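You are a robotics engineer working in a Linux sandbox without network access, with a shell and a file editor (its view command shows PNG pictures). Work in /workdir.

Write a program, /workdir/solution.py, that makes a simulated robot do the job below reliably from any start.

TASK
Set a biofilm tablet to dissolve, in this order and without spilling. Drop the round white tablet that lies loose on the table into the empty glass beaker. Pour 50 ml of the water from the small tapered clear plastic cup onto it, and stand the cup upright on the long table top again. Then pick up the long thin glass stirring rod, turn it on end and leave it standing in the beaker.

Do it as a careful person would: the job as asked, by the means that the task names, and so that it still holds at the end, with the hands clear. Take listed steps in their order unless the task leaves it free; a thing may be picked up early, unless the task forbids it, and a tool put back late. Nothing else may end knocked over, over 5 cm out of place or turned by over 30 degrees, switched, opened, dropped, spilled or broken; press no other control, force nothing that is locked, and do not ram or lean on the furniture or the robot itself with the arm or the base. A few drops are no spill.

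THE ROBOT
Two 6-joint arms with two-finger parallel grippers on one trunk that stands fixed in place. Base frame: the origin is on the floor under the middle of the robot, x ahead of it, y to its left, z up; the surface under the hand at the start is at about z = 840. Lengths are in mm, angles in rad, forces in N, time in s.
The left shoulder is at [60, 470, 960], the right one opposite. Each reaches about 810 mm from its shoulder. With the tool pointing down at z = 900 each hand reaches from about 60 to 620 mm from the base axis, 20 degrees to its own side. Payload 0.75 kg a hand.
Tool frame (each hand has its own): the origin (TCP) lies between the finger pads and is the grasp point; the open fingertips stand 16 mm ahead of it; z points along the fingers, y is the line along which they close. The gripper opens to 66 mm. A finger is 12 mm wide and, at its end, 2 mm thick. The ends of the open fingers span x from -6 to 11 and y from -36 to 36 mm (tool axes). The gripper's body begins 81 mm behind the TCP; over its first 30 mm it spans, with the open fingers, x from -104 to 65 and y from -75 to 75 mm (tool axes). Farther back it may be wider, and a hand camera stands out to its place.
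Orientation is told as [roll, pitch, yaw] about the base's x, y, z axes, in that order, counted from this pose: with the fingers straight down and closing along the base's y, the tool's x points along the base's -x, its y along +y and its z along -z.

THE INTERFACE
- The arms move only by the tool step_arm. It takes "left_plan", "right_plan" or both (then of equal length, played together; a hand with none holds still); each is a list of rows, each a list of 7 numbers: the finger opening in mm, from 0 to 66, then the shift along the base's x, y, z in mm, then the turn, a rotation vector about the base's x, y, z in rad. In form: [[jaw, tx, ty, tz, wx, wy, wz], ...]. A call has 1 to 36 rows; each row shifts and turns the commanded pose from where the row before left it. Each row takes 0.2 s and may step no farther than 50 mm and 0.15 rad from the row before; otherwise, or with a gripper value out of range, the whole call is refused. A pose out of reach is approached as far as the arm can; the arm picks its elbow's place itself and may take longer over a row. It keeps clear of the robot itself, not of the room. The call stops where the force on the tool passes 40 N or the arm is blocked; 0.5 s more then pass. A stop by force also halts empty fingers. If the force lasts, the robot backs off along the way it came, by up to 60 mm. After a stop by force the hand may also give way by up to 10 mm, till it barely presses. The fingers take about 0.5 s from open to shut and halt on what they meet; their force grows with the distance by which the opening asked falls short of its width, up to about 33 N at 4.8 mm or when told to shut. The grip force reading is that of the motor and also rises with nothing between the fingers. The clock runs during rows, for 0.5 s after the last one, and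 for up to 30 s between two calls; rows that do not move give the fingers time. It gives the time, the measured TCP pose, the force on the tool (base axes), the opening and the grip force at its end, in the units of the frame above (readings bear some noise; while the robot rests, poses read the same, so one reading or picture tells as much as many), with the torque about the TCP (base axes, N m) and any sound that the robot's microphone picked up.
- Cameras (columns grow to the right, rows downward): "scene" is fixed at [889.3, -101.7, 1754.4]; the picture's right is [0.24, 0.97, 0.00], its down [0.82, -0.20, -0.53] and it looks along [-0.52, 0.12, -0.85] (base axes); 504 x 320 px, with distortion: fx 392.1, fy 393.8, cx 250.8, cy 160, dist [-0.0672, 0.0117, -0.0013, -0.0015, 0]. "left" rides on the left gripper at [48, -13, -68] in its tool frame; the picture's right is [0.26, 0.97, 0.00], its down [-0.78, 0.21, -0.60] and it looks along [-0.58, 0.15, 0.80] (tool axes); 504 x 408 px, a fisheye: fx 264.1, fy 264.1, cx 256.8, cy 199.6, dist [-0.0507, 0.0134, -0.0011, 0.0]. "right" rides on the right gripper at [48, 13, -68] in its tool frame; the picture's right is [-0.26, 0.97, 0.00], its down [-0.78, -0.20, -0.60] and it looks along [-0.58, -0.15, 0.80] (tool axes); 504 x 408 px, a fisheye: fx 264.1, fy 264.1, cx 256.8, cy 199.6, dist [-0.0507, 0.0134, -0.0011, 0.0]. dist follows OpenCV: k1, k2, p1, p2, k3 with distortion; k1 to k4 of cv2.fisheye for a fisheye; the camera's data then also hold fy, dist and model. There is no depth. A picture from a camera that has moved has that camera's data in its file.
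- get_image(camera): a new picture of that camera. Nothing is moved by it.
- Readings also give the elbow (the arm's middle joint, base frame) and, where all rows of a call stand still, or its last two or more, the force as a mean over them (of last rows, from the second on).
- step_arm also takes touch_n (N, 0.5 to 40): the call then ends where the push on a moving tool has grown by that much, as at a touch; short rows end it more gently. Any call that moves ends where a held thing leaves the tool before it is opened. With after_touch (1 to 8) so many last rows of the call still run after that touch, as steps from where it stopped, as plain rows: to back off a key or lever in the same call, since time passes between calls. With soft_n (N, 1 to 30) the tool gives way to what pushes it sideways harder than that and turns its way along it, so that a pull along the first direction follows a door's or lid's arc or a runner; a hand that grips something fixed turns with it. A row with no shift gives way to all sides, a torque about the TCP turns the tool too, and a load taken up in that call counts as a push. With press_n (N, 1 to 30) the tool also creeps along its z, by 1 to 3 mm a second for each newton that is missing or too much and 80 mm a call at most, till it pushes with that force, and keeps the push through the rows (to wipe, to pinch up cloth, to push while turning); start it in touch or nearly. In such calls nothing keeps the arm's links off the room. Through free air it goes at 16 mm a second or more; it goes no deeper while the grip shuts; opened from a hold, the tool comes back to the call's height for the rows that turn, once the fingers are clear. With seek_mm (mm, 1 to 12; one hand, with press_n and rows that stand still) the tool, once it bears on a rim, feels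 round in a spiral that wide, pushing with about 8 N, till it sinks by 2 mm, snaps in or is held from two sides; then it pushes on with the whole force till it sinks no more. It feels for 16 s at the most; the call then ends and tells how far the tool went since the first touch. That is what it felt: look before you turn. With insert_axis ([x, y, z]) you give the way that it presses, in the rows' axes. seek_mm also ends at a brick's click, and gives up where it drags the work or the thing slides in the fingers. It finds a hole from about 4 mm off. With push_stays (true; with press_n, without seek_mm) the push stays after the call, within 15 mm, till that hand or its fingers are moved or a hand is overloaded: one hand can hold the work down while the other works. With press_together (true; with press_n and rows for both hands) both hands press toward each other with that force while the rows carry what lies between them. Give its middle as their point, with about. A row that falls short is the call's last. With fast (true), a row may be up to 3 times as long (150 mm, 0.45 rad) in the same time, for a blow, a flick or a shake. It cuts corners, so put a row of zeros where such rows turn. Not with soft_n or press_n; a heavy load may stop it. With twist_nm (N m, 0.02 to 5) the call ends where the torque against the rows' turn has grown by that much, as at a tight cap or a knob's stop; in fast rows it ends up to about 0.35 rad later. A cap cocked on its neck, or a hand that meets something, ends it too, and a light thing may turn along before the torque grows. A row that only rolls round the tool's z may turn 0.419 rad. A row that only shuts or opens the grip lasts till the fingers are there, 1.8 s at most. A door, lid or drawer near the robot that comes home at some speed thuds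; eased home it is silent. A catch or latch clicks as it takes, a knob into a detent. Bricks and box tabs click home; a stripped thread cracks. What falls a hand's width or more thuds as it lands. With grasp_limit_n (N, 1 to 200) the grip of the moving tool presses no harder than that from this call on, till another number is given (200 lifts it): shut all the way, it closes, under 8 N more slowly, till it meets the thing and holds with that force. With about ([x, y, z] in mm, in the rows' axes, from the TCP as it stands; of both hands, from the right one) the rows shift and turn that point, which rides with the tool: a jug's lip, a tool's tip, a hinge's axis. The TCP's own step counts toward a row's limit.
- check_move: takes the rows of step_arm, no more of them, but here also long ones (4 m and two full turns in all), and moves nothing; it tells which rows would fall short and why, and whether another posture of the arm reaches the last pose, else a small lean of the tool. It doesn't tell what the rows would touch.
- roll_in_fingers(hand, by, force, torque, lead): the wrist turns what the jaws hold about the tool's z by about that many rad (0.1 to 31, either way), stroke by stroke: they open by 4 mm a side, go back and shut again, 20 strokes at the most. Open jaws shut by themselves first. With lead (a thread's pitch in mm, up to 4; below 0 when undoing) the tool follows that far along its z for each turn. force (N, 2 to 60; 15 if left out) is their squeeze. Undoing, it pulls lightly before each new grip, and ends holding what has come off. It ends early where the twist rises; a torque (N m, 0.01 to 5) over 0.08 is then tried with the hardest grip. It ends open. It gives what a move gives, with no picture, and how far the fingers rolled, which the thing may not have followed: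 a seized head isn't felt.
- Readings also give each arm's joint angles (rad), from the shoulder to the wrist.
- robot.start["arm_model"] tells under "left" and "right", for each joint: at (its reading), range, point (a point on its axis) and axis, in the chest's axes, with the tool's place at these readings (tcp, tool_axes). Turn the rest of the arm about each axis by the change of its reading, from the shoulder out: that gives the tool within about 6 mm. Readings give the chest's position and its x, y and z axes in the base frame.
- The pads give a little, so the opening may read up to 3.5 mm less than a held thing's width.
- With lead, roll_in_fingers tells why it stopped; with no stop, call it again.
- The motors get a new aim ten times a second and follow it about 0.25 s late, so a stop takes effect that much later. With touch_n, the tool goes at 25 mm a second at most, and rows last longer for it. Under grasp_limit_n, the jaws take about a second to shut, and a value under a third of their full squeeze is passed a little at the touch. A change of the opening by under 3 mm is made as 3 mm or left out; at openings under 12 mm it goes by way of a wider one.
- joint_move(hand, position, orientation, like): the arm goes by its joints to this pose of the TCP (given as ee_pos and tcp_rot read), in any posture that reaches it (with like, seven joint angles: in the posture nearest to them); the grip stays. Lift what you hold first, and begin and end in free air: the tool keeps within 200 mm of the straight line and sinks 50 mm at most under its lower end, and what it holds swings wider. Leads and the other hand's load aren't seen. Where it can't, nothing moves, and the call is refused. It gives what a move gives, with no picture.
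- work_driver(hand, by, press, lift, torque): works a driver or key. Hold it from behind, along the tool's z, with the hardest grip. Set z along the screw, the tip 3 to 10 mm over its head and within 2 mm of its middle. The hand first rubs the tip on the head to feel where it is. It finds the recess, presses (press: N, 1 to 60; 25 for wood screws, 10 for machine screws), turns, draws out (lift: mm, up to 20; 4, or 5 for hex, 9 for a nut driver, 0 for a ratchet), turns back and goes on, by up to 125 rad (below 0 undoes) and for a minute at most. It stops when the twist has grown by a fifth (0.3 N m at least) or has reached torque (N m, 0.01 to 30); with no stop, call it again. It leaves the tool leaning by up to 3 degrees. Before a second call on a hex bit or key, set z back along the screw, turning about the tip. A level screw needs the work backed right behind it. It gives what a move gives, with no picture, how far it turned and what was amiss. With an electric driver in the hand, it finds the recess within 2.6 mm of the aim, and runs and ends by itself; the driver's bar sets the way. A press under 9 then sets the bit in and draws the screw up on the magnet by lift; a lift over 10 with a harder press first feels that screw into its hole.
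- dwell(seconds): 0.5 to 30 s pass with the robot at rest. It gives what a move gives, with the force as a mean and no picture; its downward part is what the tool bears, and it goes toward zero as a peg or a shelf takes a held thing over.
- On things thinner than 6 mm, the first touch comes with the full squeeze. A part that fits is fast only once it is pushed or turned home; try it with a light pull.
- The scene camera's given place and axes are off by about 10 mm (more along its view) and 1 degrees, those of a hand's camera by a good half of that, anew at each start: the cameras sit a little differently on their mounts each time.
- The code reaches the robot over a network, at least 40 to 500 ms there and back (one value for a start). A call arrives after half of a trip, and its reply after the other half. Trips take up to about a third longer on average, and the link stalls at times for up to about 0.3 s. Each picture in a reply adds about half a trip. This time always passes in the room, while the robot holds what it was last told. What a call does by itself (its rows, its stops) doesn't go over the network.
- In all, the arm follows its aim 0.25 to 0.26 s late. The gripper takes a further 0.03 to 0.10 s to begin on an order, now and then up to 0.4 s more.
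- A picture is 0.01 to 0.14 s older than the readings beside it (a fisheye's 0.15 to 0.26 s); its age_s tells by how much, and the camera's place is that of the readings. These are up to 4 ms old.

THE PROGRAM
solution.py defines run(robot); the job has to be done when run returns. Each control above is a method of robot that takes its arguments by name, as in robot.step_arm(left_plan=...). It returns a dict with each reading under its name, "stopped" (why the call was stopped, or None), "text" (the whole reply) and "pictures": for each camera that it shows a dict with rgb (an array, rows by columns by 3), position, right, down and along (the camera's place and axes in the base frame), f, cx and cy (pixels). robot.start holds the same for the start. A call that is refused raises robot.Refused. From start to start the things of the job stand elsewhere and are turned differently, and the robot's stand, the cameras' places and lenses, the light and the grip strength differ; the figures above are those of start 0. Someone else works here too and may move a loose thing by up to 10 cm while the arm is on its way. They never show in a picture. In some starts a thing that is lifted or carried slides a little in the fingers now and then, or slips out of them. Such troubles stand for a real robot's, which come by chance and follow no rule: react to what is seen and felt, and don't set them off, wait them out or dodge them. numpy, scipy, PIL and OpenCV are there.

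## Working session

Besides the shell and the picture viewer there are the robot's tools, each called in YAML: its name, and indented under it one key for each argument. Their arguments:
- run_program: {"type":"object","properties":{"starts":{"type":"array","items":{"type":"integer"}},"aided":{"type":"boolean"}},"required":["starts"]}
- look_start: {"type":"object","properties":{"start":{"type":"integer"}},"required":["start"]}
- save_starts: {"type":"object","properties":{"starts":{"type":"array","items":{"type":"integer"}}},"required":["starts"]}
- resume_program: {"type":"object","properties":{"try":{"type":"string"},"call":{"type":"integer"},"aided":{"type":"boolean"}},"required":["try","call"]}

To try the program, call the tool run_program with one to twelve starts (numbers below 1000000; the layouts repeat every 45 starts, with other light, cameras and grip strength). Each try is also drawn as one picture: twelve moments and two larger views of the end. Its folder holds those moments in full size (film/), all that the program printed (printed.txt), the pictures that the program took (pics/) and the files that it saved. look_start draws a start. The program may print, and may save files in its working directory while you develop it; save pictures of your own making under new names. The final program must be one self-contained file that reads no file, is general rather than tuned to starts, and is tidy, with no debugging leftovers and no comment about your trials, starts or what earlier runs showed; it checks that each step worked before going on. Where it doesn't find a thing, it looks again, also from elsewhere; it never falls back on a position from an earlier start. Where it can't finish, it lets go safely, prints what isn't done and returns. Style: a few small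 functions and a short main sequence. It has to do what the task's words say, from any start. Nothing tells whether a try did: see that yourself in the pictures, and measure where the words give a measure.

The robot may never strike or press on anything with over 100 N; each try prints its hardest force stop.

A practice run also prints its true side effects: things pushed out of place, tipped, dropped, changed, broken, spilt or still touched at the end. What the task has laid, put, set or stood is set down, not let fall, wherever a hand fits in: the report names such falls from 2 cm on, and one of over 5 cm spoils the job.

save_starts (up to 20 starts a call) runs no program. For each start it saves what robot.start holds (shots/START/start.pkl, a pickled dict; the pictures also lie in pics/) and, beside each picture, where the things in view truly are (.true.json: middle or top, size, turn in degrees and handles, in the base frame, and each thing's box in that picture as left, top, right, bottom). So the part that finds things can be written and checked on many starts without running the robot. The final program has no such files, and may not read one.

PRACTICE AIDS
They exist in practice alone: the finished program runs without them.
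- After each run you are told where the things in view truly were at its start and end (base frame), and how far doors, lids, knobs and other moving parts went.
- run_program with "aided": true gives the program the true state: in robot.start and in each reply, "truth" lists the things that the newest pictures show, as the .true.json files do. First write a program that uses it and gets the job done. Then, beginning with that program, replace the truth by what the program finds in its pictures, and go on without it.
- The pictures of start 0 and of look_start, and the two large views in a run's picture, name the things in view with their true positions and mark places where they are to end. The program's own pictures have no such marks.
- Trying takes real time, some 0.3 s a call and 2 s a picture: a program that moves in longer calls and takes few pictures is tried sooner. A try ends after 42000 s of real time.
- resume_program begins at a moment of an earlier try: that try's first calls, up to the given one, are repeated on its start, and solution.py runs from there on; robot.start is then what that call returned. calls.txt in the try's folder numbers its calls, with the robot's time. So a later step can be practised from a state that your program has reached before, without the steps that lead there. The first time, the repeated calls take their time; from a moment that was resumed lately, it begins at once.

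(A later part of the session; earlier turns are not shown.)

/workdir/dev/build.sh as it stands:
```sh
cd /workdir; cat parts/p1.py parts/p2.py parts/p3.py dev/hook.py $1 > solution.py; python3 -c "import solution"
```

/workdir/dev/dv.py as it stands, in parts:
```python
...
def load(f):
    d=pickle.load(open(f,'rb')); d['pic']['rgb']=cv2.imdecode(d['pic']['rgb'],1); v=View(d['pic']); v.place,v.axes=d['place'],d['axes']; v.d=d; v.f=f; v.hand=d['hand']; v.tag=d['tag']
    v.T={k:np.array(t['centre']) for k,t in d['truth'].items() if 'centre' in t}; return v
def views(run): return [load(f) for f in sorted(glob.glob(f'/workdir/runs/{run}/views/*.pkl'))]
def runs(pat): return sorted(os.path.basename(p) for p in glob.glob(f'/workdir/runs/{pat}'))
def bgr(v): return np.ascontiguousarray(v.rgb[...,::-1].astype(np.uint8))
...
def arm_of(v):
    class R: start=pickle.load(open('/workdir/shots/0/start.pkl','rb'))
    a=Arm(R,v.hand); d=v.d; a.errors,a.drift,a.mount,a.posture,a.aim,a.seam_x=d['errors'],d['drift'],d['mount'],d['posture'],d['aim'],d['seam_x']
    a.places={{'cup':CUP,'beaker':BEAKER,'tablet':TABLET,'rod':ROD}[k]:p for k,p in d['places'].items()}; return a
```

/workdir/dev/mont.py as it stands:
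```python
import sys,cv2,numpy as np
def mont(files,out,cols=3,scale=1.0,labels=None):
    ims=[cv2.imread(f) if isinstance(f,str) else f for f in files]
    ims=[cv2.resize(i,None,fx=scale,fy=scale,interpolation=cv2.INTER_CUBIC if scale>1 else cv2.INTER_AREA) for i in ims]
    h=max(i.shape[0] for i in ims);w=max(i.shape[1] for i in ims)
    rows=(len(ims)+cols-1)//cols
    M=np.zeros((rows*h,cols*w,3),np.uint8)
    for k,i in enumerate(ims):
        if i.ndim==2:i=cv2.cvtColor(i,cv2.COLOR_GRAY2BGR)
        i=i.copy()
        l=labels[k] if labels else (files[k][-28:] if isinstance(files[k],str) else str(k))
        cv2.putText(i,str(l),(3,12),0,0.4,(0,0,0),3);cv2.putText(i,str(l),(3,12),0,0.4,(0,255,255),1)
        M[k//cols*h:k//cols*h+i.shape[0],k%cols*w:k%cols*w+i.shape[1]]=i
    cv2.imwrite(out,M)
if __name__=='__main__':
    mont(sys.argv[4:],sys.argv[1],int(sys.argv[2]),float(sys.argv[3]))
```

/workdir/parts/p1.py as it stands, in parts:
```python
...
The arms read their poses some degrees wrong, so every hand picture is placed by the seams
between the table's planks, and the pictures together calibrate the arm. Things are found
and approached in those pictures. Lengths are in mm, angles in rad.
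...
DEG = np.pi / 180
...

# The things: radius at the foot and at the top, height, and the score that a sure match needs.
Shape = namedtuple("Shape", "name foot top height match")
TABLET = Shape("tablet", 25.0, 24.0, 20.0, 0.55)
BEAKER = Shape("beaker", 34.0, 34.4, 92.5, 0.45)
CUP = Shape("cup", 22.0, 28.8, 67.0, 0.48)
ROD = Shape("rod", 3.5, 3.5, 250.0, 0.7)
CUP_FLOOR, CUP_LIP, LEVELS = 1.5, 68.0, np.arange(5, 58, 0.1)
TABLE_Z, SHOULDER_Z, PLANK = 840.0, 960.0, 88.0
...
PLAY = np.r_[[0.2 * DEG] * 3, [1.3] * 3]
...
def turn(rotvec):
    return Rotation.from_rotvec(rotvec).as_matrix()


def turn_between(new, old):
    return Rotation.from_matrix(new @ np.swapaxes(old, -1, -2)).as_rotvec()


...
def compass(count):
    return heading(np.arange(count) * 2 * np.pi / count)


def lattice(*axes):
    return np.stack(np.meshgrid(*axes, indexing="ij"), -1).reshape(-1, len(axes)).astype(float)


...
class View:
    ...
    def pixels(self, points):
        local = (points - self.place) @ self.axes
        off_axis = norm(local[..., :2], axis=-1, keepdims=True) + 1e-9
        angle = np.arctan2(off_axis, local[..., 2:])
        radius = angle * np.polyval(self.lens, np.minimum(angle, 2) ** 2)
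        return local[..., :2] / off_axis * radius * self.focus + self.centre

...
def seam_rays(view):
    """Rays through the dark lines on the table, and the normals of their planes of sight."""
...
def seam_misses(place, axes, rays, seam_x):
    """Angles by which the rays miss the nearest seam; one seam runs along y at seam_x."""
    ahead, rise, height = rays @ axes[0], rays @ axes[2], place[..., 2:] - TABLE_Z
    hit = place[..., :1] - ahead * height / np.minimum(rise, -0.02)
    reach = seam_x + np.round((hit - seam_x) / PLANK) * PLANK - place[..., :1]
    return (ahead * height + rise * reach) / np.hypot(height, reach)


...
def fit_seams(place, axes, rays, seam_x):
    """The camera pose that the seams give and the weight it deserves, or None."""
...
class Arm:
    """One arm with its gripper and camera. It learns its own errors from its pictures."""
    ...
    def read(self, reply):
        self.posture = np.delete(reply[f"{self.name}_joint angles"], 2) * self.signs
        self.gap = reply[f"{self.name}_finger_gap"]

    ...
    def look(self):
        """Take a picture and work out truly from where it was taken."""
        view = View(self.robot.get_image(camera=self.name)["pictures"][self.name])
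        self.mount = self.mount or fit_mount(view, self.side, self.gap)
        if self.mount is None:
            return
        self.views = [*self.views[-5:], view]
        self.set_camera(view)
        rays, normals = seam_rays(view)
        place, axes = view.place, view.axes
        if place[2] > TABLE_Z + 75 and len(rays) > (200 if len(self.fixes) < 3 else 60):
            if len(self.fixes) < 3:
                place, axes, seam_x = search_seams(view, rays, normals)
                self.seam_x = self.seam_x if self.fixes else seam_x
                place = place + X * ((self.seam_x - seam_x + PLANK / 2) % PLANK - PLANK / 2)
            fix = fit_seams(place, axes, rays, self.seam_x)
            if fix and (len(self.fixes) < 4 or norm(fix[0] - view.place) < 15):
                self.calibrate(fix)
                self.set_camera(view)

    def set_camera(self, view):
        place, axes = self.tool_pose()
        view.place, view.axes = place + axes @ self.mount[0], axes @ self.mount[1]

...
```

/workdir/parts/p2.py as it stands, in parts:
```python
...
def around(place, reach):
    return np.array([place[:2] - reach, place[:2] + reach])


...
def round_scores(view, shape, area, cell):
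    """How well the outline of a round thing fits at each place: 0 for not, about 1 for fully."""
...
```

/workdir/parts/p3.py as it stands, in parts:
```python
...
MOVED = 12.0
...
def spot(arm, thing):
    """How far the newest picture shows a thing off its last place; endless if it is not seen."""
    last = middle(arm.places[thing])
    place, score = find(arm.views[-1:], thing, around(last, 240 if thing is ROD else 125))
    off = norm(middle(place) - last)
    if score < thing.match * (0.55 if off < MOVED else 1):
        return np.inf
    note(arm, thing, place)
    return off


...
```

View /workdir/runs/033_start25/film.png

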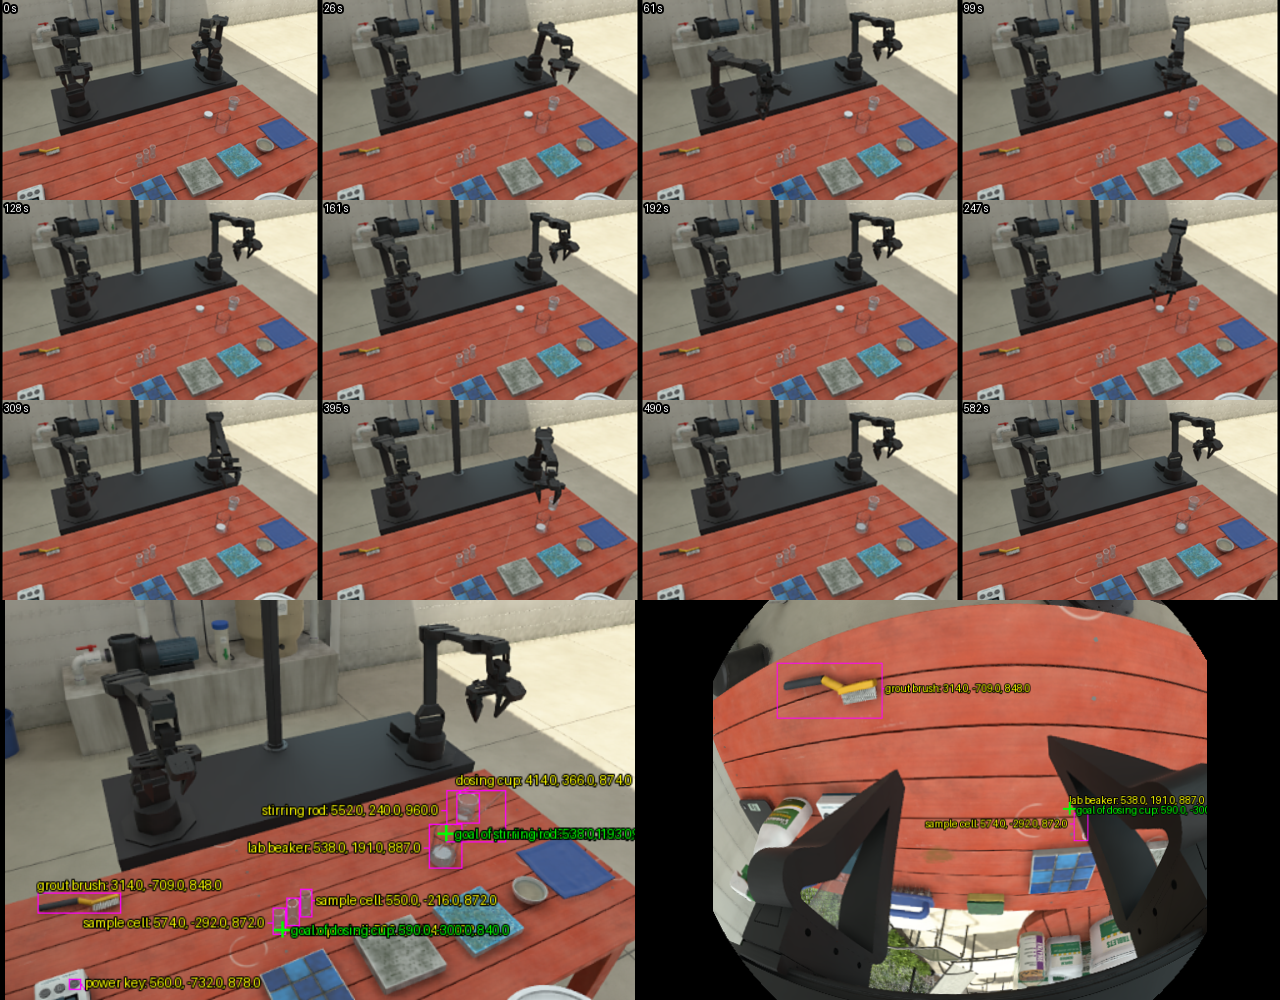

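```bash
cd /workdir && rm -f v/*.png; cat > /tmp/a.py <<'E'
exec(open('/workdir/dev/dv.py').read())
ims=[]
for r,ns in (('033_start25',(45,46)),('033_start42',(28,29)),('033_start43',(39,55))):
    for n in ns:
        v=load(f'/workdir/runs/{r}/views/{n:03d}.pkl'); p=v.d['places']['cup']
        im=bgr(v)
        for C in (p+CUP.top*compass(36)+CUP.height*Z,p+CUP.foot*compass(18)):
            for u in v.pixels(C): cv2.circle(im,tuple(np.round(u).astype(int)),1,(0,255,0),-1)
        ims.append(im[::-1,::-1])
cv2.imwrite('v/a.png',np.vstack([np.hstack(ims[0::2]),np.hstack(ims[1::2])]))
E
python3 /tmp/a.py
```

```text
(no output)
```

View /workdir/v/a.png

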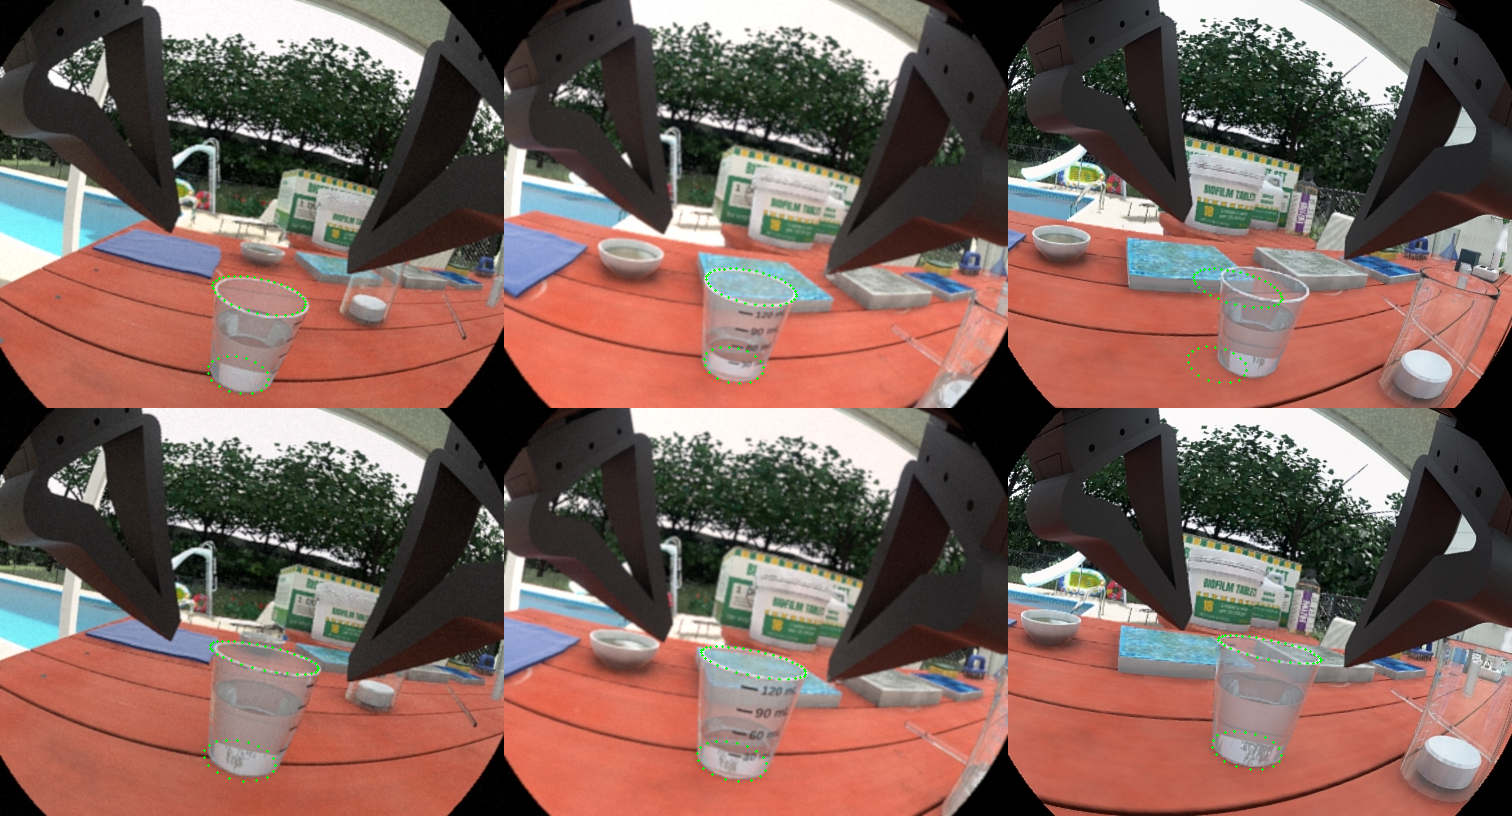

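```bash
cd /workdir && cat > /tmp/a.py <<'E'
exec(open('/workdir/dev/dv.py').read())
for r,ns in (('033_start25',(44,45,46,61,62,67,68)),('033_start42',(27,28,29)),('033_start43',(38,39,53,54,55,59,60,61))):
    for n in ns:
        v=load(f'/workdir/runs/{r}/views/{n:03d}.pkl'); d=v.d
        rays,normals=seam_rays(v)
        mi=seam_misses(v.place,v.axes,rays,d['seam_x'])/0.004
        print(r,n,d['fixed'],'drift',d['drift'][:3]/DEG,d['drift'][3:],'place',v.place,len(rays),'good %.2f'%(abs(mi)<1).mean(),d['places']['cup'][:2])
E
python3 /tmp/a.py
```

```text
033_start25 44 True drift [-0.  -0.2  0. ] [0.2 0.  1.2] place [ 329.1  388.5 1061.4] 1196 good 0.94 [412.  379.1]
033_start25 45 True drift [ 0.  -0.3 -0. ] [1.9 0.  0.5] place [264.7 402.  965.2] 855 good 0.93 [412.4 368.3]
033_start25 46 True drift [-0. -0. -0.] [1.1 0.  0.9] place [277.9 396.1 935.5] 769 good 0.95 [409.5 367.1]
033_start25 61 True drift [ 0.  -0.2 -0. ] [1.3 0.  0.8] place [264.  399.9 965.6] 839 good 0.95 [412.5 367.2]
033_start25 62 True drift [-0.1  0.  -0. ] [0.5 0.  0.1] place [279.9 397.5 934.7] 781 good 0.96 [410.1 366.5]
033_start25 67 True drift [ 0.2 -0.  -0.1] [0.9 0.  0.6] place [261.6 401.2 965.3] 829 good 0.94 [411.5 367.4]
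033_start25 68 True drift [-0.1 -0.   0.1] [0.7 0.  0.6] place [279.7 395.8 934.8] 763 good 0.97 [410.  366.2]
033_start42 27 True drift [-0.1 -0.1 -0. ] [-3.1 -0.   0.4] place [ 486.5  273.5 1068.4] 976 good 0.88 [573.8 250.2]
033_start42 28 True drift [0.  0.1 0.1] [ 0.1 -0.   0.7] place [424.5 298.5 966.7] 571 good 0.95 [573.7 250.4]
033_start42 29 True drift [-0.1  0.1 -0.1] [-1.5  0.   0.8] place [439.9 291.4 939.7] 501 good 0.98 [573.3 251.1]
033_start43 38 True drift [0.1 0.1 0.1] [-2.2 -0.  -0.1] place [ 435.   186.3 1046.2] 1277 good 0.85 [544.6 125.2]
033_start43 39 True drift [-3.3  1.3 -4.8] [1.6 0.  4.6] place [410.4 210.9 967.5] 790 good 0.44 [544.2 126.5]
033_start43 53 True drift [ 0.1 -0.   0. ] [-2.8 -0.   0.3] place [ 434.3  186.2 1047.8] 1303 good 0.84 [544.2 124.6]
033_start43 54 True drift [ 0.2 -0.1  0. ] [-2.3 -0.   1.5] place [405.  212.9 963.5] 889 good 0.77 [544.4 125. ]
033_start43 55 True drift [-0.1 -0.1 -0.1] [-1.5 -0.   1.7] place [420.7 199.6 932.8] 754 good 0.90 [543.7 125.7]
033_start43 59 True drift [0.1 0.  0. ] [-2.5 -0.  -0. ] place [ 435.1  186.9 1048.2] 1276 good 0.85 [543.8 125.6]
033_start43 60 False drift [0.1 0.  0. ] [-2.5 -0.  -0. ] place [406.6 210.9 961.8] 764 good 0.15 [545.9 124.1]
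033_start43 61 True drift [-0.  -0.1 -0.2] [-1.2 -0.   0.9] place [420.6 202.6 933.3] 700 good 0.92 [542.4 127.1]
```

```bash
cd /workdir && rm -f v/*.png; cat > /tmp/a.py <<'E'
exec(open('/workdir/dev/dv.py').read())
ims=[]
for r,n in (('033_start43',39),('033_start43',54),('033_start43',60)):
    v=load(f'/workdir/runs/{r}/views/{n:03d}.pkl'); a=arm_of(load(f'/workdir/runs/{r}/views/{n-1:03d}.pkl'))
    a.posture=v.d['posture']; a.set_camera(v); print(a.posture/DEG, v.d['aim']/DEG)
    rays,normals=seam_rays(v)
    im=bgr(v)
    for k in range(-8,12):
        P=lattice([a.seam_x+PLANK*k],np.arange(-500,700,4.),[TABLE_Z])
        for u in v.pixels(P): cv2.circle(im,tuple(np.round(u).astype(int)),0,(0,255,0),-1)
    for u in v.pixels(v.place+rays@v.axes.T*100): cv2.circle(im,tuple(np.round(u).astype(int)),0,(255,255,0),-1)
    ims.append(cv2.resize(im[::-1,::-1][200:],None,fx=2,fy=2))
    change=np.zeros(6)
    def misses(d):
        seams = seam_misses(v.place + d[3:], turn(d[:3]) @ v.axes, rays, a.seam_x)
        return np.r_[seams / 0.004, d / PLAY / 15]
    for tolerance in (8, 2, 0.5):
        fit = least_squares(misses, change, loss="cauchy", f_scale=tolerance, x_scale=PLAY); change=fit.x
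        print(n,tolerance,change[:3]/DEG,change[3:],(abs(fit.fun[:-6])<1).mean().round(2))
cv2.imwrite('v/a.png',np.vstack(ims))
E
python3 /tmp/a.py
```

```text
[-34.6  10.2 110.5   0.5   8.5  -1.6] [-34.6  10.1 110.4  -0.    8.1  -1.3]
39 8 [-4.4  1.2 -5.6] [ 6.7 -0.   5.1] 0.19
39 2 [-4.3  1.  -6.1] [8.6 0.  2.3] 0.38
39 0.5 [-4.4  1.5 -6.1] [10.4  0.   2.2] 0.49
[-34.4  10.2 110.7  -2.9   8.4   1.8] [-34.4  10.1 110.7  -0.    8.   -1.1]
54 8 [0.1 1.1 0.4] [-4.1  0.  10.1] 0.69
54 2 [0.3 0.3 0.3] [-1.5 -0.   4. ] 0.77
54 0.5 [0.3 0.3 0.3] [-1.5 -0.   4. ] 0.77
[-34.6  10.8 110.    0.7   8.5  -1.9] [-34.5  10.7 109.9   0.    8.2  -1.2]
60 8 [-4.   0.4 -5.6] [ 9.4  0.  -1.7] 0.26
60 2 [-4.2 -1.9 -6.2] [ 12.3   0.  -14.2] 0.64
60 0.5 [-4.1 -1.8 -6. ] [ 11.7   0.  -14. ] 0.62
```

View /workdir/v/a.png

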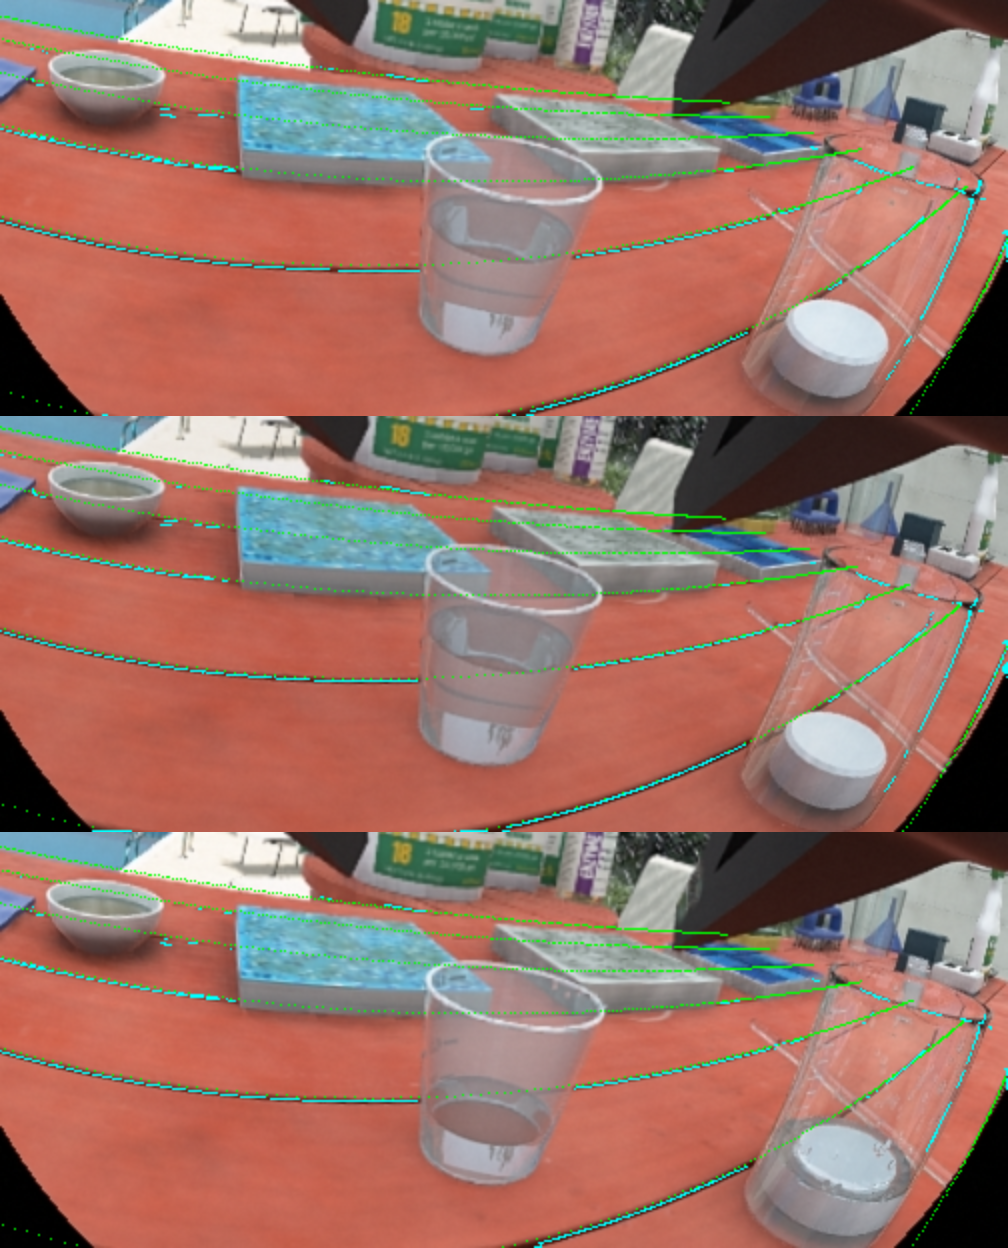

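```bash
cd /workdir && cat > /tmp/a.py <<'E'
exec(open('/workdir/dev/dv.py').read())
import sys
R=runs('02[5679]_*')+runs('03[03]_*'); R=R[int(sys.argv[1])::2]; N=0
for r in R:
    last={}; cnt={}
    for f in sorted(glob.glob(f'/workdir/runs/{r}/views/*.pkl'))[:90]:
        try: v=load(f)
        except Exception as e: break
        h=v.hand; prev=last.get(h); last[h]=v; cnt[h]=cnt.get(h,0)+1
        if cnt[h]<4: continue
        a=arm_of(prev); a.posture=v.d['posture']; w=load(f); a.set_camera(w)
        rays,normals=seam_rays(w)
        if w.place[2]<TABLE_Z+75 or len(rays)<=60: continue
        def misses(d):
            seams = seam_misses(w.place + d[3:], turn(d[:3]) @ w.axes, rays, a.seam_x)
            return np.r_[seams / 0.004, d / PLAY / 15]
        out=[]
        for sch in ((8,2,.5),(2,.5),(.5,)):
            change=np.zeros(6)
            for tolerance in sch:
                fit = least_squares(misses, change, loss="cauchy", f_scale=tolerance, x_scale=PLAY); change=fit.x
            out.append((fit.cost,(abs(fit.fun[:-6])<1).mean(),norm(change[:3])/DEG,norm(change[3:])))
        out=np.array(out); N+=1; b=out[:,0].argmin()
        if out[:2,0].max()>1.1*out[:,0].min() or out[b,2]>1.8 or out[b,3]>12 or out[b,1]<.55: print(r,f[-7:-4],v.tag[0],cnt[h],len(rays),' | '.join('%.0f %.2f %.1f %.0f'%tuple(o) for o in out))
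print(N)
E
(python3 /tmp/a.py 0 > /tmp/o0 2>&1 &  python3 /tmp/a.py 1 > /tmp/o1 2>&1; wait); cat /tmp/o0 /tmp/o1
```

```text
025_start16 085 locate 40 839 74 0.92 0.2 1 | 57 0.91 0.1 2 | 57 0.91 0.1 2
026_start24 004 survey 5 881 113 0.81 0.3 4 | 93 0.82 0.4 3 | 93 0.82 0.4 3
026_start24 028 close_in 23 759 41 0.93 0.8 3 | 37 0.93 0.5 2 | 37 0.93 0.5 2
026_start9 023 survey 18 1298 78 0.92 0.2 1 | 70 0.91 0.1 1 | 70 0.91 0.1 1
026_start9 024 survey 19 914 65 0.90 0.4 2 | 73 0.90 0.3 3 | 65 0.90 0.4 2
027_start44 004 survey 5 1046 113 0.86 0.6 7 | 72 0.89 0.2 5 | 72 0.89 0.2 5
027_start44 045 locate 30 689 54 0.94 0.6 0 | 36 0.94 0.5 2 | 36 0.94 0.5 2
029_start2 022 close_in 9 762 27 0.95 0.9 5 | 21 0.96 0.5 4 | 21 0.96 0.5 4
029_start2 033 survey 18 1441 105 0.93 0.1 1 | 83 0.93 0.1 2 | 83 0.93 0.1 2
029_start2 052 look_at 27 1082 124 0.86 0.3 1 | 101 0.86 0.3 1 | 101 0.86 0.3 1
029_start2 060 survey 35 1167 125 0.87 0.3 5 | 94 0.87 0.2 3 | 94 0.87 0.2 3
029_start27 018 survey 11 895 28 0.97 0.3 3 | 24 0.97 0.1 3 | 24 0.97 0.1 3
029_start27 022 survey 15 1069 66 0.93 0.1 3 | 56 0.93 0.1 3 | 56 0.93 0.1 3
029_start27 041 look_at 16 1143 121 0.85 0.1 1 | 110 0.85 0.2 1 | 110 0.85 0.2 1
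029_start27 062 close_in 37 1058 88 0.93 0.5 1 | 78 0.93 0.1 2 | 78 0.93 0.1 2
029_start27 065 close_in 40 1080 70 0.95 1.2 5 | 52 0.96 0.1 2 | 52 0.96 0.2 2
029_start27 073 close_in 48 853 71 0.93 0.3 2 | 64 0.92 0.1 1 | 64 0.92 0.1 1
029_start43 022 close_in 17 881 229 0.51 7.2 8 | 161 0.73 0.5 4 | 161 0.73 0.5 4
029_start43 023 survey 18 1211 29 0.97 5.4 9 | 29 0.97 5.4 9 | 29 0.97 5.4 9
029_start43 026 survey 21 1488 86 0.92 0.3 1 | 71 0.92 0.1 1 | 71 0.92 0.1 1
029_start43 037 close_in 26 869 222 0.50 7.2 10 | 151 0.74 0.5 3 | 151 0.74 0.5 3
029_start43 038 survey 27 1207 33 0.97 5.1 4 | 33 0.97 5.1 4 | 33 0.97 5.1 4
029_start43 052 close_in 35 867 220 0.53 7.4 9 | 157 0.72 0.5 3 | 157 0.72 0.5 3
029_start43 053 survey 36 1203 31 0.97 5.7 5 | 31 0.97 5.7 5 | 31 0.97 5.7 5
029_start43 067 close_in 44 847 216 0.52 6.8 8 | 150 0.74 0.4 4 | 150 0.74 0.4 4
029_start43 068 survey 45 1225 35 0.97 4.9 9 | 35 0.97 4.9 9 | 35 0.97 4.9 9
029_start43 082 close_in 53 897 237 0.49 6.9 7 | 163 0.73 0.6 3 | 163 0.73 0.6 3
029_start43 083 survey 54 1217 34 0.97 5.1 7 | 34 0.97 5.1 7 | 34 0.97 5.1 7
030_start2 030 look_at 17 656 164 0.60 0.7 4 | 99 0.80 0.2 2 | 99 0.80 0.2 2
030_start2 031 bring 18 268 69 0.71 3.8 10 | 69 0.71 3.8 10 | 69 0.71 3.8 10
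033_start25 004 survey 5 1233 189 0.77 0.6 9 | 122 0.84 0.5 5 | 122 0.84 0.5 5
033_start25 051 survey 40 1273 166 0.83 0.7 6 | 115 0.87 0.2 3 | 115 0.87 0.2 3
033_start25 073 bring 56 1231 98 0.89 0.5 2 | 77 0.88 0.3 3 | 77 0.88 0.3 3
033_start43 039 close_in 28 853 218 0.49 7.7 11 | 147 0.74 0.4 4 | 147 0.74 0.4 4
033_start43 040 survey 29 1189 23 0.98 5.8 5 | 23 0.98 5.8 5 | 23 0.98 5.8 5
033_start43 060 close_in 43 764 149 0.62 7.5 18 | 104 0.79 0.3 3 | 104 0.79 0.3 3
732
025_start5 009 survey 4 1509 91 0.94 0.4 3 | 81 0.94 0.5 4 | 81 0.94 0.5 4
026_start28 025 bring 20 413 143 0.47 0.8 6 | 143 0.47 0.8 6 | 143 0.47 0.8 6
026_start28 062 survey 44 1164 90 0.87 0.4 2 | 69 0.90 0.3 1 | 69 0.90 0.3 1
027_start0 033 close_in 28 809 22 0.97 0.6 2 | 18 0.97 0.3 1 | 18 0.97 0.3 1
027_start0 040 rod_in_beaker 30 1935 154 0.91 0.6 4 | 130 0.90 0.4 4 | 130 0.90 0.4 4
027_start6 004 survey 5 1146 85 0.93 0.3 7 | 65 0.91 0.4 5 | 65 0.91 0.4 5
027_start6 028 survey 11 1155 78 0.92 0.2 3 | 66 0.91 0.3 2 | 66 0.91 0.3 2
027_start6 041 survey 17 1184 81 0.92 0.2 2 | 66 0.91 0.2 2 | 66 0.91 0.2 2
029_start13 004 survey 5 1248 86 0.92 0.3 5 | 59 0.92 0.2 3 | 59 0.92 0.2 3
029_start13 076 survey 53 1216 77 0.93 0.5 4 | 56 0.92 0.1 3 | 56 0.92 0.1 3
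029_start25 023 close_in 18 780 41 0.95 0.3 4 | 34 0.95 0.5 0 | 34 0.95 0.5 0
029_start42 055 close_in 38 586 31 0.93 0.2 3 | 24 0.94 0.8 5 | 24 0.94 0.8 5
029_start42 061 survey 44 817 67 0.88 0.5 3 | 59 0.87 0.2 2 | 59 0.87 0.2 2
029_start6 029 bring 20 327 94 0.61 4.2 22 | 94 0.61 4.2 22 | 94 0.61 4.2 22
030_start13 004 survey 5 1230 72 0.93 0.2 4 | 57 0.93 0.2 4 | 57 0.93 0.2 4
030_start13 024 look_at 19 822 74 0.91 0.5 2 | 56 0.91 0.3 1 | 56 0.91 0.3 1
030_start27 018 bring 12 723 145 0.66 0.4 5 | 111 0.68 0.2 3 | 111 0.68 0.2 3
033_start13 019 look_at 14 810 79 0.85 0.2 0 | 64 0.86 0.1 1 | 64 0.86 0.1 1
033_start13 024 look_at 19 829 75 0.91 0.5 2 | 52 0.91 0.2 2 | 52 0.91 0.2 2
033_start13 025 bring 20 265 64 0.69 3.7 20 | 66 0.70 3.5 19 | 64 0.69 3.7 20
033_start42 009 survey 4 1487 85 0.94 0.3 1 | 70 0.94 0.1 2 | 70 0.94 0.1 2
568
```

```bash
cd /workdir && python3 - <<'E'
p=open('parts/p1.py').read()
p=p.replace("for tolerance in (8, 2, 0.5):","for tolerance in (2, 0.5):")
p=p.replace("""            if fix and (len(self.fixes) < 4 or norm(fix[0] - view.place) < 15):
""","""            likely = fix and norm(fix[0] - place) < 15 and norm(turn_between(fix[1], axes)) < 2.5 * DEG
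            if likely or (fix and len(self.fixes) < 4):
""")
open('parts/p1.py','w').write(p)
E
cat > /tmp/a.py <<'E'
exec(open('/workdir/dev/dv.py').read())
import sys
R=runs('02[5679]_*')+runs('03[03]_*'); R=R[int(sys.argv[1])::2]; N=0
for r in R:
    prev={}; out=[]
    for f in sorted(glob.glob(f'/workdir/runs/{r}/views/*.pkl'))[:90]:
        try: v=load(f)
        except Exception as e: break
        pv=prev.get(v.hand); prev[v.hand]=v
        if v.tag[:2]!=['close_in','gauge_cup']: continue
        a=arm_of(pv); a.posture=v.d['posture']; a.set_camera(v); rays,_=seam_rays(v)
        fix=fit_seams(v.place,v.axes,rays,a.seam_x)
        if fix: v.place,v.axes=fix[:2]
        last=v.d['places']['cup']; area=around(last,125); s=round_scores(v,CUP,area,1.4)
        g=lattice(range(s.shape[0]),range(s.shape[1])).reshape(*s.shape,2)*1.4+area[0]; d=norm(g-last[:2],axis=-1)
        out.append('%s:%.2f/%.2f'%(f[-7:-4],s[d<12].max(),s[d>20].max()))
    print(r,*out)
E
(python3 /tmp/a.py 0 > /tmp/o0 2>&1 &  python3 /tmp/a.py 1 > /tmp/o1 2>&1; wait); cat /tmp/o0 /tmp/o1
```

```text
025_start16 056:0.91/0.02 057:0.54/0.04 062:0.92/0.03 063:0.68/0.04
026_start24 022:0.80/0.03 023:0.52/0.14 028:0.81/0.02 029:0.59/0.19
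026_start9
027_start44 039:0.75/0.01 040:0.25/0.08 043:0.97/0.01 044:0.75/0.02 049:0.99/0.00 050:0.69/0.02
027_start8 022:0.97/0.01 023:0.67/0.02 028:0.92/0.00 029:0.80/0.02
029_start2 022:0.37/0.08 023:-0.14/0.06 038:0.34/0.08 039:-0.12/0.06 054:0.50/0.08 055:-0.14/0.06 070:0.45/0.07 071:-0.15/0.06 086:0.43/0.08 087:-0.11/0.06
029_start27 039:0.79/0.02 040:0.52/0.00 043:0.84/0.02 044:0.45/0.02 049:0.90/0.02 050:0.61/0.02
029_start43 022:0.81/0.01 037:0.78/0.00 052:0.75/0.00 067:0.82/0.01 082:0.72/0.01
029_start9 022:0.82/0.03 023:0.04/0.05
030_start2 022:0.92/0.02 023:0.71/0.02 028:0.95/0.02 029:0.71/0.01 034:0.99/0.01 035:0.61/0.01
030_start9 022:0.13/0.03 023:-0.00/0.05 028:0.18/0.03 029:0.13/0.03
033_start25 045:0.05/0.07 046:0.46/0.06 061:0.07/0.06 062:-0.09/0.04 067:0.61/0.01 068:0.25/0.07
033_start43 039:0.79/0.00 054:0.83/0.01 055:0.55/0.06 060:0.86/0.00 061:0.45/0.04
025_start5 023:0.78/0.07 024:0.56/0.03 029:0.86/0.07 030:0.59/0.05
026_start28 022:0.88/0.00 023:0.67/0.02 028:0.91/0.00 029:0.75/0.04
027_start0 027:0.92/0.01 028:0.78/0.02 033:0.83/0.01 034:0.75/0.03
027_start6
029_start13 022:0.65/0.02 023:0.19/0.07 038:0.59/0.01 039:0.11/0.09 054:0.32/0.02 055:0.04/0.09 070:0.45/0.02 071:0.02/0.09 086:0.22/0.02 087:-0.03/0.09
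029_start25 022:0.02/0.06 023:0.31/0.07 028:0.77/0.01
029_start42 039:0.46/0.00 040:0.24/0.01 055:0.58/0.00 056:0.27/0.02 071:0.40/0.01 072:0.23/0.01
029_start6 022:0.84/0.01 023:0.60/0.02 026:0.94/0.00 027:0.72/0.01 032:0.88/0.00 033:0.60/0.00
030_start13 022:0.93/0.00 023:0.61/0.03
030_start27 022:0.75/0.02 023:0.46/0.02 026:0.90/0.02 027:0.60/0.02 032:0.90/0.02 033:0.54/0.02
033_start13 022:0.92/0.01 023:0.59/0.03 028:0.85/0.00 029:0.57/0.02
033_start42 022:0.50/0.00 023:0.17/0.01 028:0.46/0.02 029:0.20/0.02 044:0.49/0.00 045:0.19/0.01
```

```bash
cd /workdir && cat > dev/replay.py <<'E'
exec(open('/workdir/dev/dv.py').read())
import sys
def replay(r,limit=90):
    s=int(r.split('start')[1])
    class R:
        start=pickle.load(open(f'/workdir/shots/{s%45}/start.pkl','rb'))
        @staticmethod
        def get_image(camera): return {'pictures':{camera:R.pic}}
    arms={h:Arm(R,h) for h in ('left','right')}
    for f in sorted(glob.glob(f'/workdir/runs/{r}/views/*.pkl'))[:limit]:
        try: v=load(f)
        except Exception: return
        a=arms[v.hand]; a.posture=v.d['posture']; a.gap=v.d['gap']; R.pic=v.d['pic']; n=len(a.fixes); a.look()
        yield v,a,a.views[-1],len(a.fixes)>n
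if __name__=='__main__':
    R=runs('02[679]_*')+runs('03[03]_*'); R=[r for r in R if r not in('029_start2','029_start13')][int(sys.argv[1])::2]
    for r in R:
        out=[]; nofix=[]; dm=0
        for v,a,w,fixed in replay(r,70):
            if not fixed and w.place[2]>915: nofix.append(v.f[-7:-4])
            dm=max(dm,norm(a.drift[:3])/DEG)
            if v.tag[:2]!=['close_in','gauge_cup']: continue
            last=v.d['places']['cup']; area=around(last,125); s=round_scores(w,CUP,area,1.4); s0=round_scores(v,CUP,area,1.4)
            g=lattice(range(s.shape[0]),range(s.shape[1])).reshape(*s.shape,2)*1.4+area[0]; d=norm(g-last[:2],axis=-1)
            out.append('%s:%.2f(%.2f)/%.2f'%(v.f[-7:-4],s[d<12].max(),s0[d<12].max(),s[d>20].max()))
        print(r,*out,'nofix',nofix,'maxdrift %.1f'%dm,flush=True)
E
(python3 dev/replay.py 0 > /tmp/o0 2>&1 &  python3 dev/replay.py 1 > /tmp/o1 2>&1; wait); cat /tmp/o0 /tmp/o1
```

```text
026_start24 022:0.90(0.88)/0.07 023:0.49(0.53)/0.16 028:0.86(0.87)/0.03 029:0.54(0.55)/0.21 nofix [] maxdrift 0.3
026_start9 nofix [] maxdrift 0.3
027_start44 039:0.76(0.78)/0.00 040:0.41(0.37)/0.08 043:0.95(0.94)/0.01 044:0.77(0.76)/0.02 049:0.93(0.95)/0.00 050:0.65(0.64)/0.02 nofix [] maxdrift 0.5
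027_start8 022:0.96(0.96)/0.01 023:0.65(0.65)/0.02 028:0.99(0.99)/0.00 029:0.70(0.70)/0.02 nofix [] maxdrift 0.3
029_start27 039:0.78(0.75)/0.02 040:0.52(0.53)/0.00 043:0.82(0.86)/0.02 044:0.42(0.41)/0.02 049:0.93(0.94)/0.02 050:0.61(0.63)/0.02 nofix [] maxdrift 0.2
029_start43 022:0.88(-0.39)/0.01 037:0.85(-0.30)/0.00 052:0.81(-0.36)/0.01 067:0.86(-0.34)/0.00 nofix [] maxdrift 0.2
029_start9 022:0.78(0.78)/0.03 023:0.58(0.58)/0.05 nofix [] maxdrift 0.2
030_start2 022:0.94(0.94)/0.02 023:0.71(0.71)/0.03 028:0.95(0.95)/0.02 029:0.73(0.73)/0.01 034:0.97(0.98)/0.02 035:0.59(0.60)/0.01 nofix [] maxdrift 0.9
030_start9 022:0.82(0.82)/0.03 023:0.41(0.41)/0.04 028:0.74(0.74)/0.03 029:0.51(0.51)/0.02 nofix [] maxdrift 0.3
033_start25 045:0.60(0.60)/0.03 046:0.25(0.25)/0.06 061:0.73(0.74)/0.00 062:0.25(0.27)/0.06 067:0.73(0.70)/0.01 068:0.29(0.31)/0.05 nofix [] maxdrift 0.3
033_start43 039:0.78(-0.29)/0.00 054:0.84(0.84)/0.01 055:0.51(0.52)/0.06 060:0.76(0.62)/0.00 061:0.44(0.46)/0.05 nofix [] maxdrift 0.3
026_start28 022:0.82(0.82)/0.00 023:0.65(0.65)/0.02 028:0.92(0.92)/0.00 029:0.65(0.66)/0.04 nofix [] maxdrift 0.4
027_start0 027:0.79(0.79)/0.01 028:0.62(0.62)/0.02 033:0.83(0.86)/0.00 034:0.65(0.64)/0.02 nofix [] maxdrift 0.3
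027_start6 nofix [] maxdrift 0.2
029_start25 022:0.68(0.68)/0.00 023:0.31(0.36)/0.07 028:0.78(0.78)/0.01 nofix [] maxdrift 0.3
029_start42 039:0.33(0.33)/0.00 040:0.23(0.23)/0.01 055:0.41(0.39)/0.00 056:0.26(0.26)/0.03 nofix [] maxdrift 0.2
029_start6 022:0.79(0.79)/0.02 023:0.54(0.54)/0.02 026:0.96(0.96)/0.00 027:0.65(0.65)/0.00 032:0.95(0.95)/0.01 033:0.59(0.59)/0.01 nofix ['029'] maxdrift 0.2
030_start13 022:0.92(0.95)/0.00 023:0.62(0.56)/0.02 nofix [] maxdrift 0.3
030_start27 022:0.80(0.82)/0.02 023:0.45(0.45)/0.01 026:0.83(0.83)/0.01 027:0.70(0.70)/0.02 032:0.87(0.87)/0.02 033:0.50(0.50)/0.02 nofix [] maxdrift 0.2
033_start13 022:0.94(0.93)/0.01 023:0.67(0.67)/0.03 028:0.89(0.90)/0.00 029:0.61(0.60)/0.03 nofix ['025'] maxdrift 0.3
033_start42 022:0.36(0.36)/0.00 023:0.28(0.28)/0.01 028:0.35(0.35)/0.01 029:0.26(0.26)/0.01 044:0.40(0.40)/0.00 045:0.31(0.31)/0.02 nofix [] maxdrift 0.3
```

```bash
cd /workdir && python3 - <<'E'
p=open('parts/p1.py').read()
p=p.replace('''# The things: radius at the foot and at the top, height, and the score that a sure match needs.
Shape = namedtuple("Shape", "name foot top height match")
TABLET = Shape("tablet", 25.0, 24.0, 20.0, 0.55)
BEAKER = Shape("beaker", 34.0, 34.4, 92.5, 0.45)
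CUP = Shape("cup", 22.0, 28.8, 67.0, 0.48)
ROD = Shape("rod", 3.5, 3.5, 250.0, 0.7)
''','''# Radius at the foot and at the top, height, and the scores needed at a new and at the known place.
Shape = namedtuple("Shape", "name foot top height match rematch")
TABLET = Shape("tablet", 25.0, 24.0, 20.0, 0.55, 0.3)
BEAKER = Shape("beaker", 34.0, 34.4, 92.5, 0.45, 0.22)
CUP = Shape("cup", 22.0, 28.8, 67.0, 0.48, 0.13)
ROD = Shape("rod", 3.5, 3.5, 250.0, 0.7, 0.4)
''')
open('parts/p1.py','w').write(p)
p=open('parts/p3.py').read()
p=p.replace("if score < thing.match * (0.55 if off < MOVED else 1):","if score < (thing.rematch if off < MOVED else thing.match):")
open('parts/p3.py','w').write(p)
E
sh dev/build.sh dev/none.py
```

```text
(no output)
```

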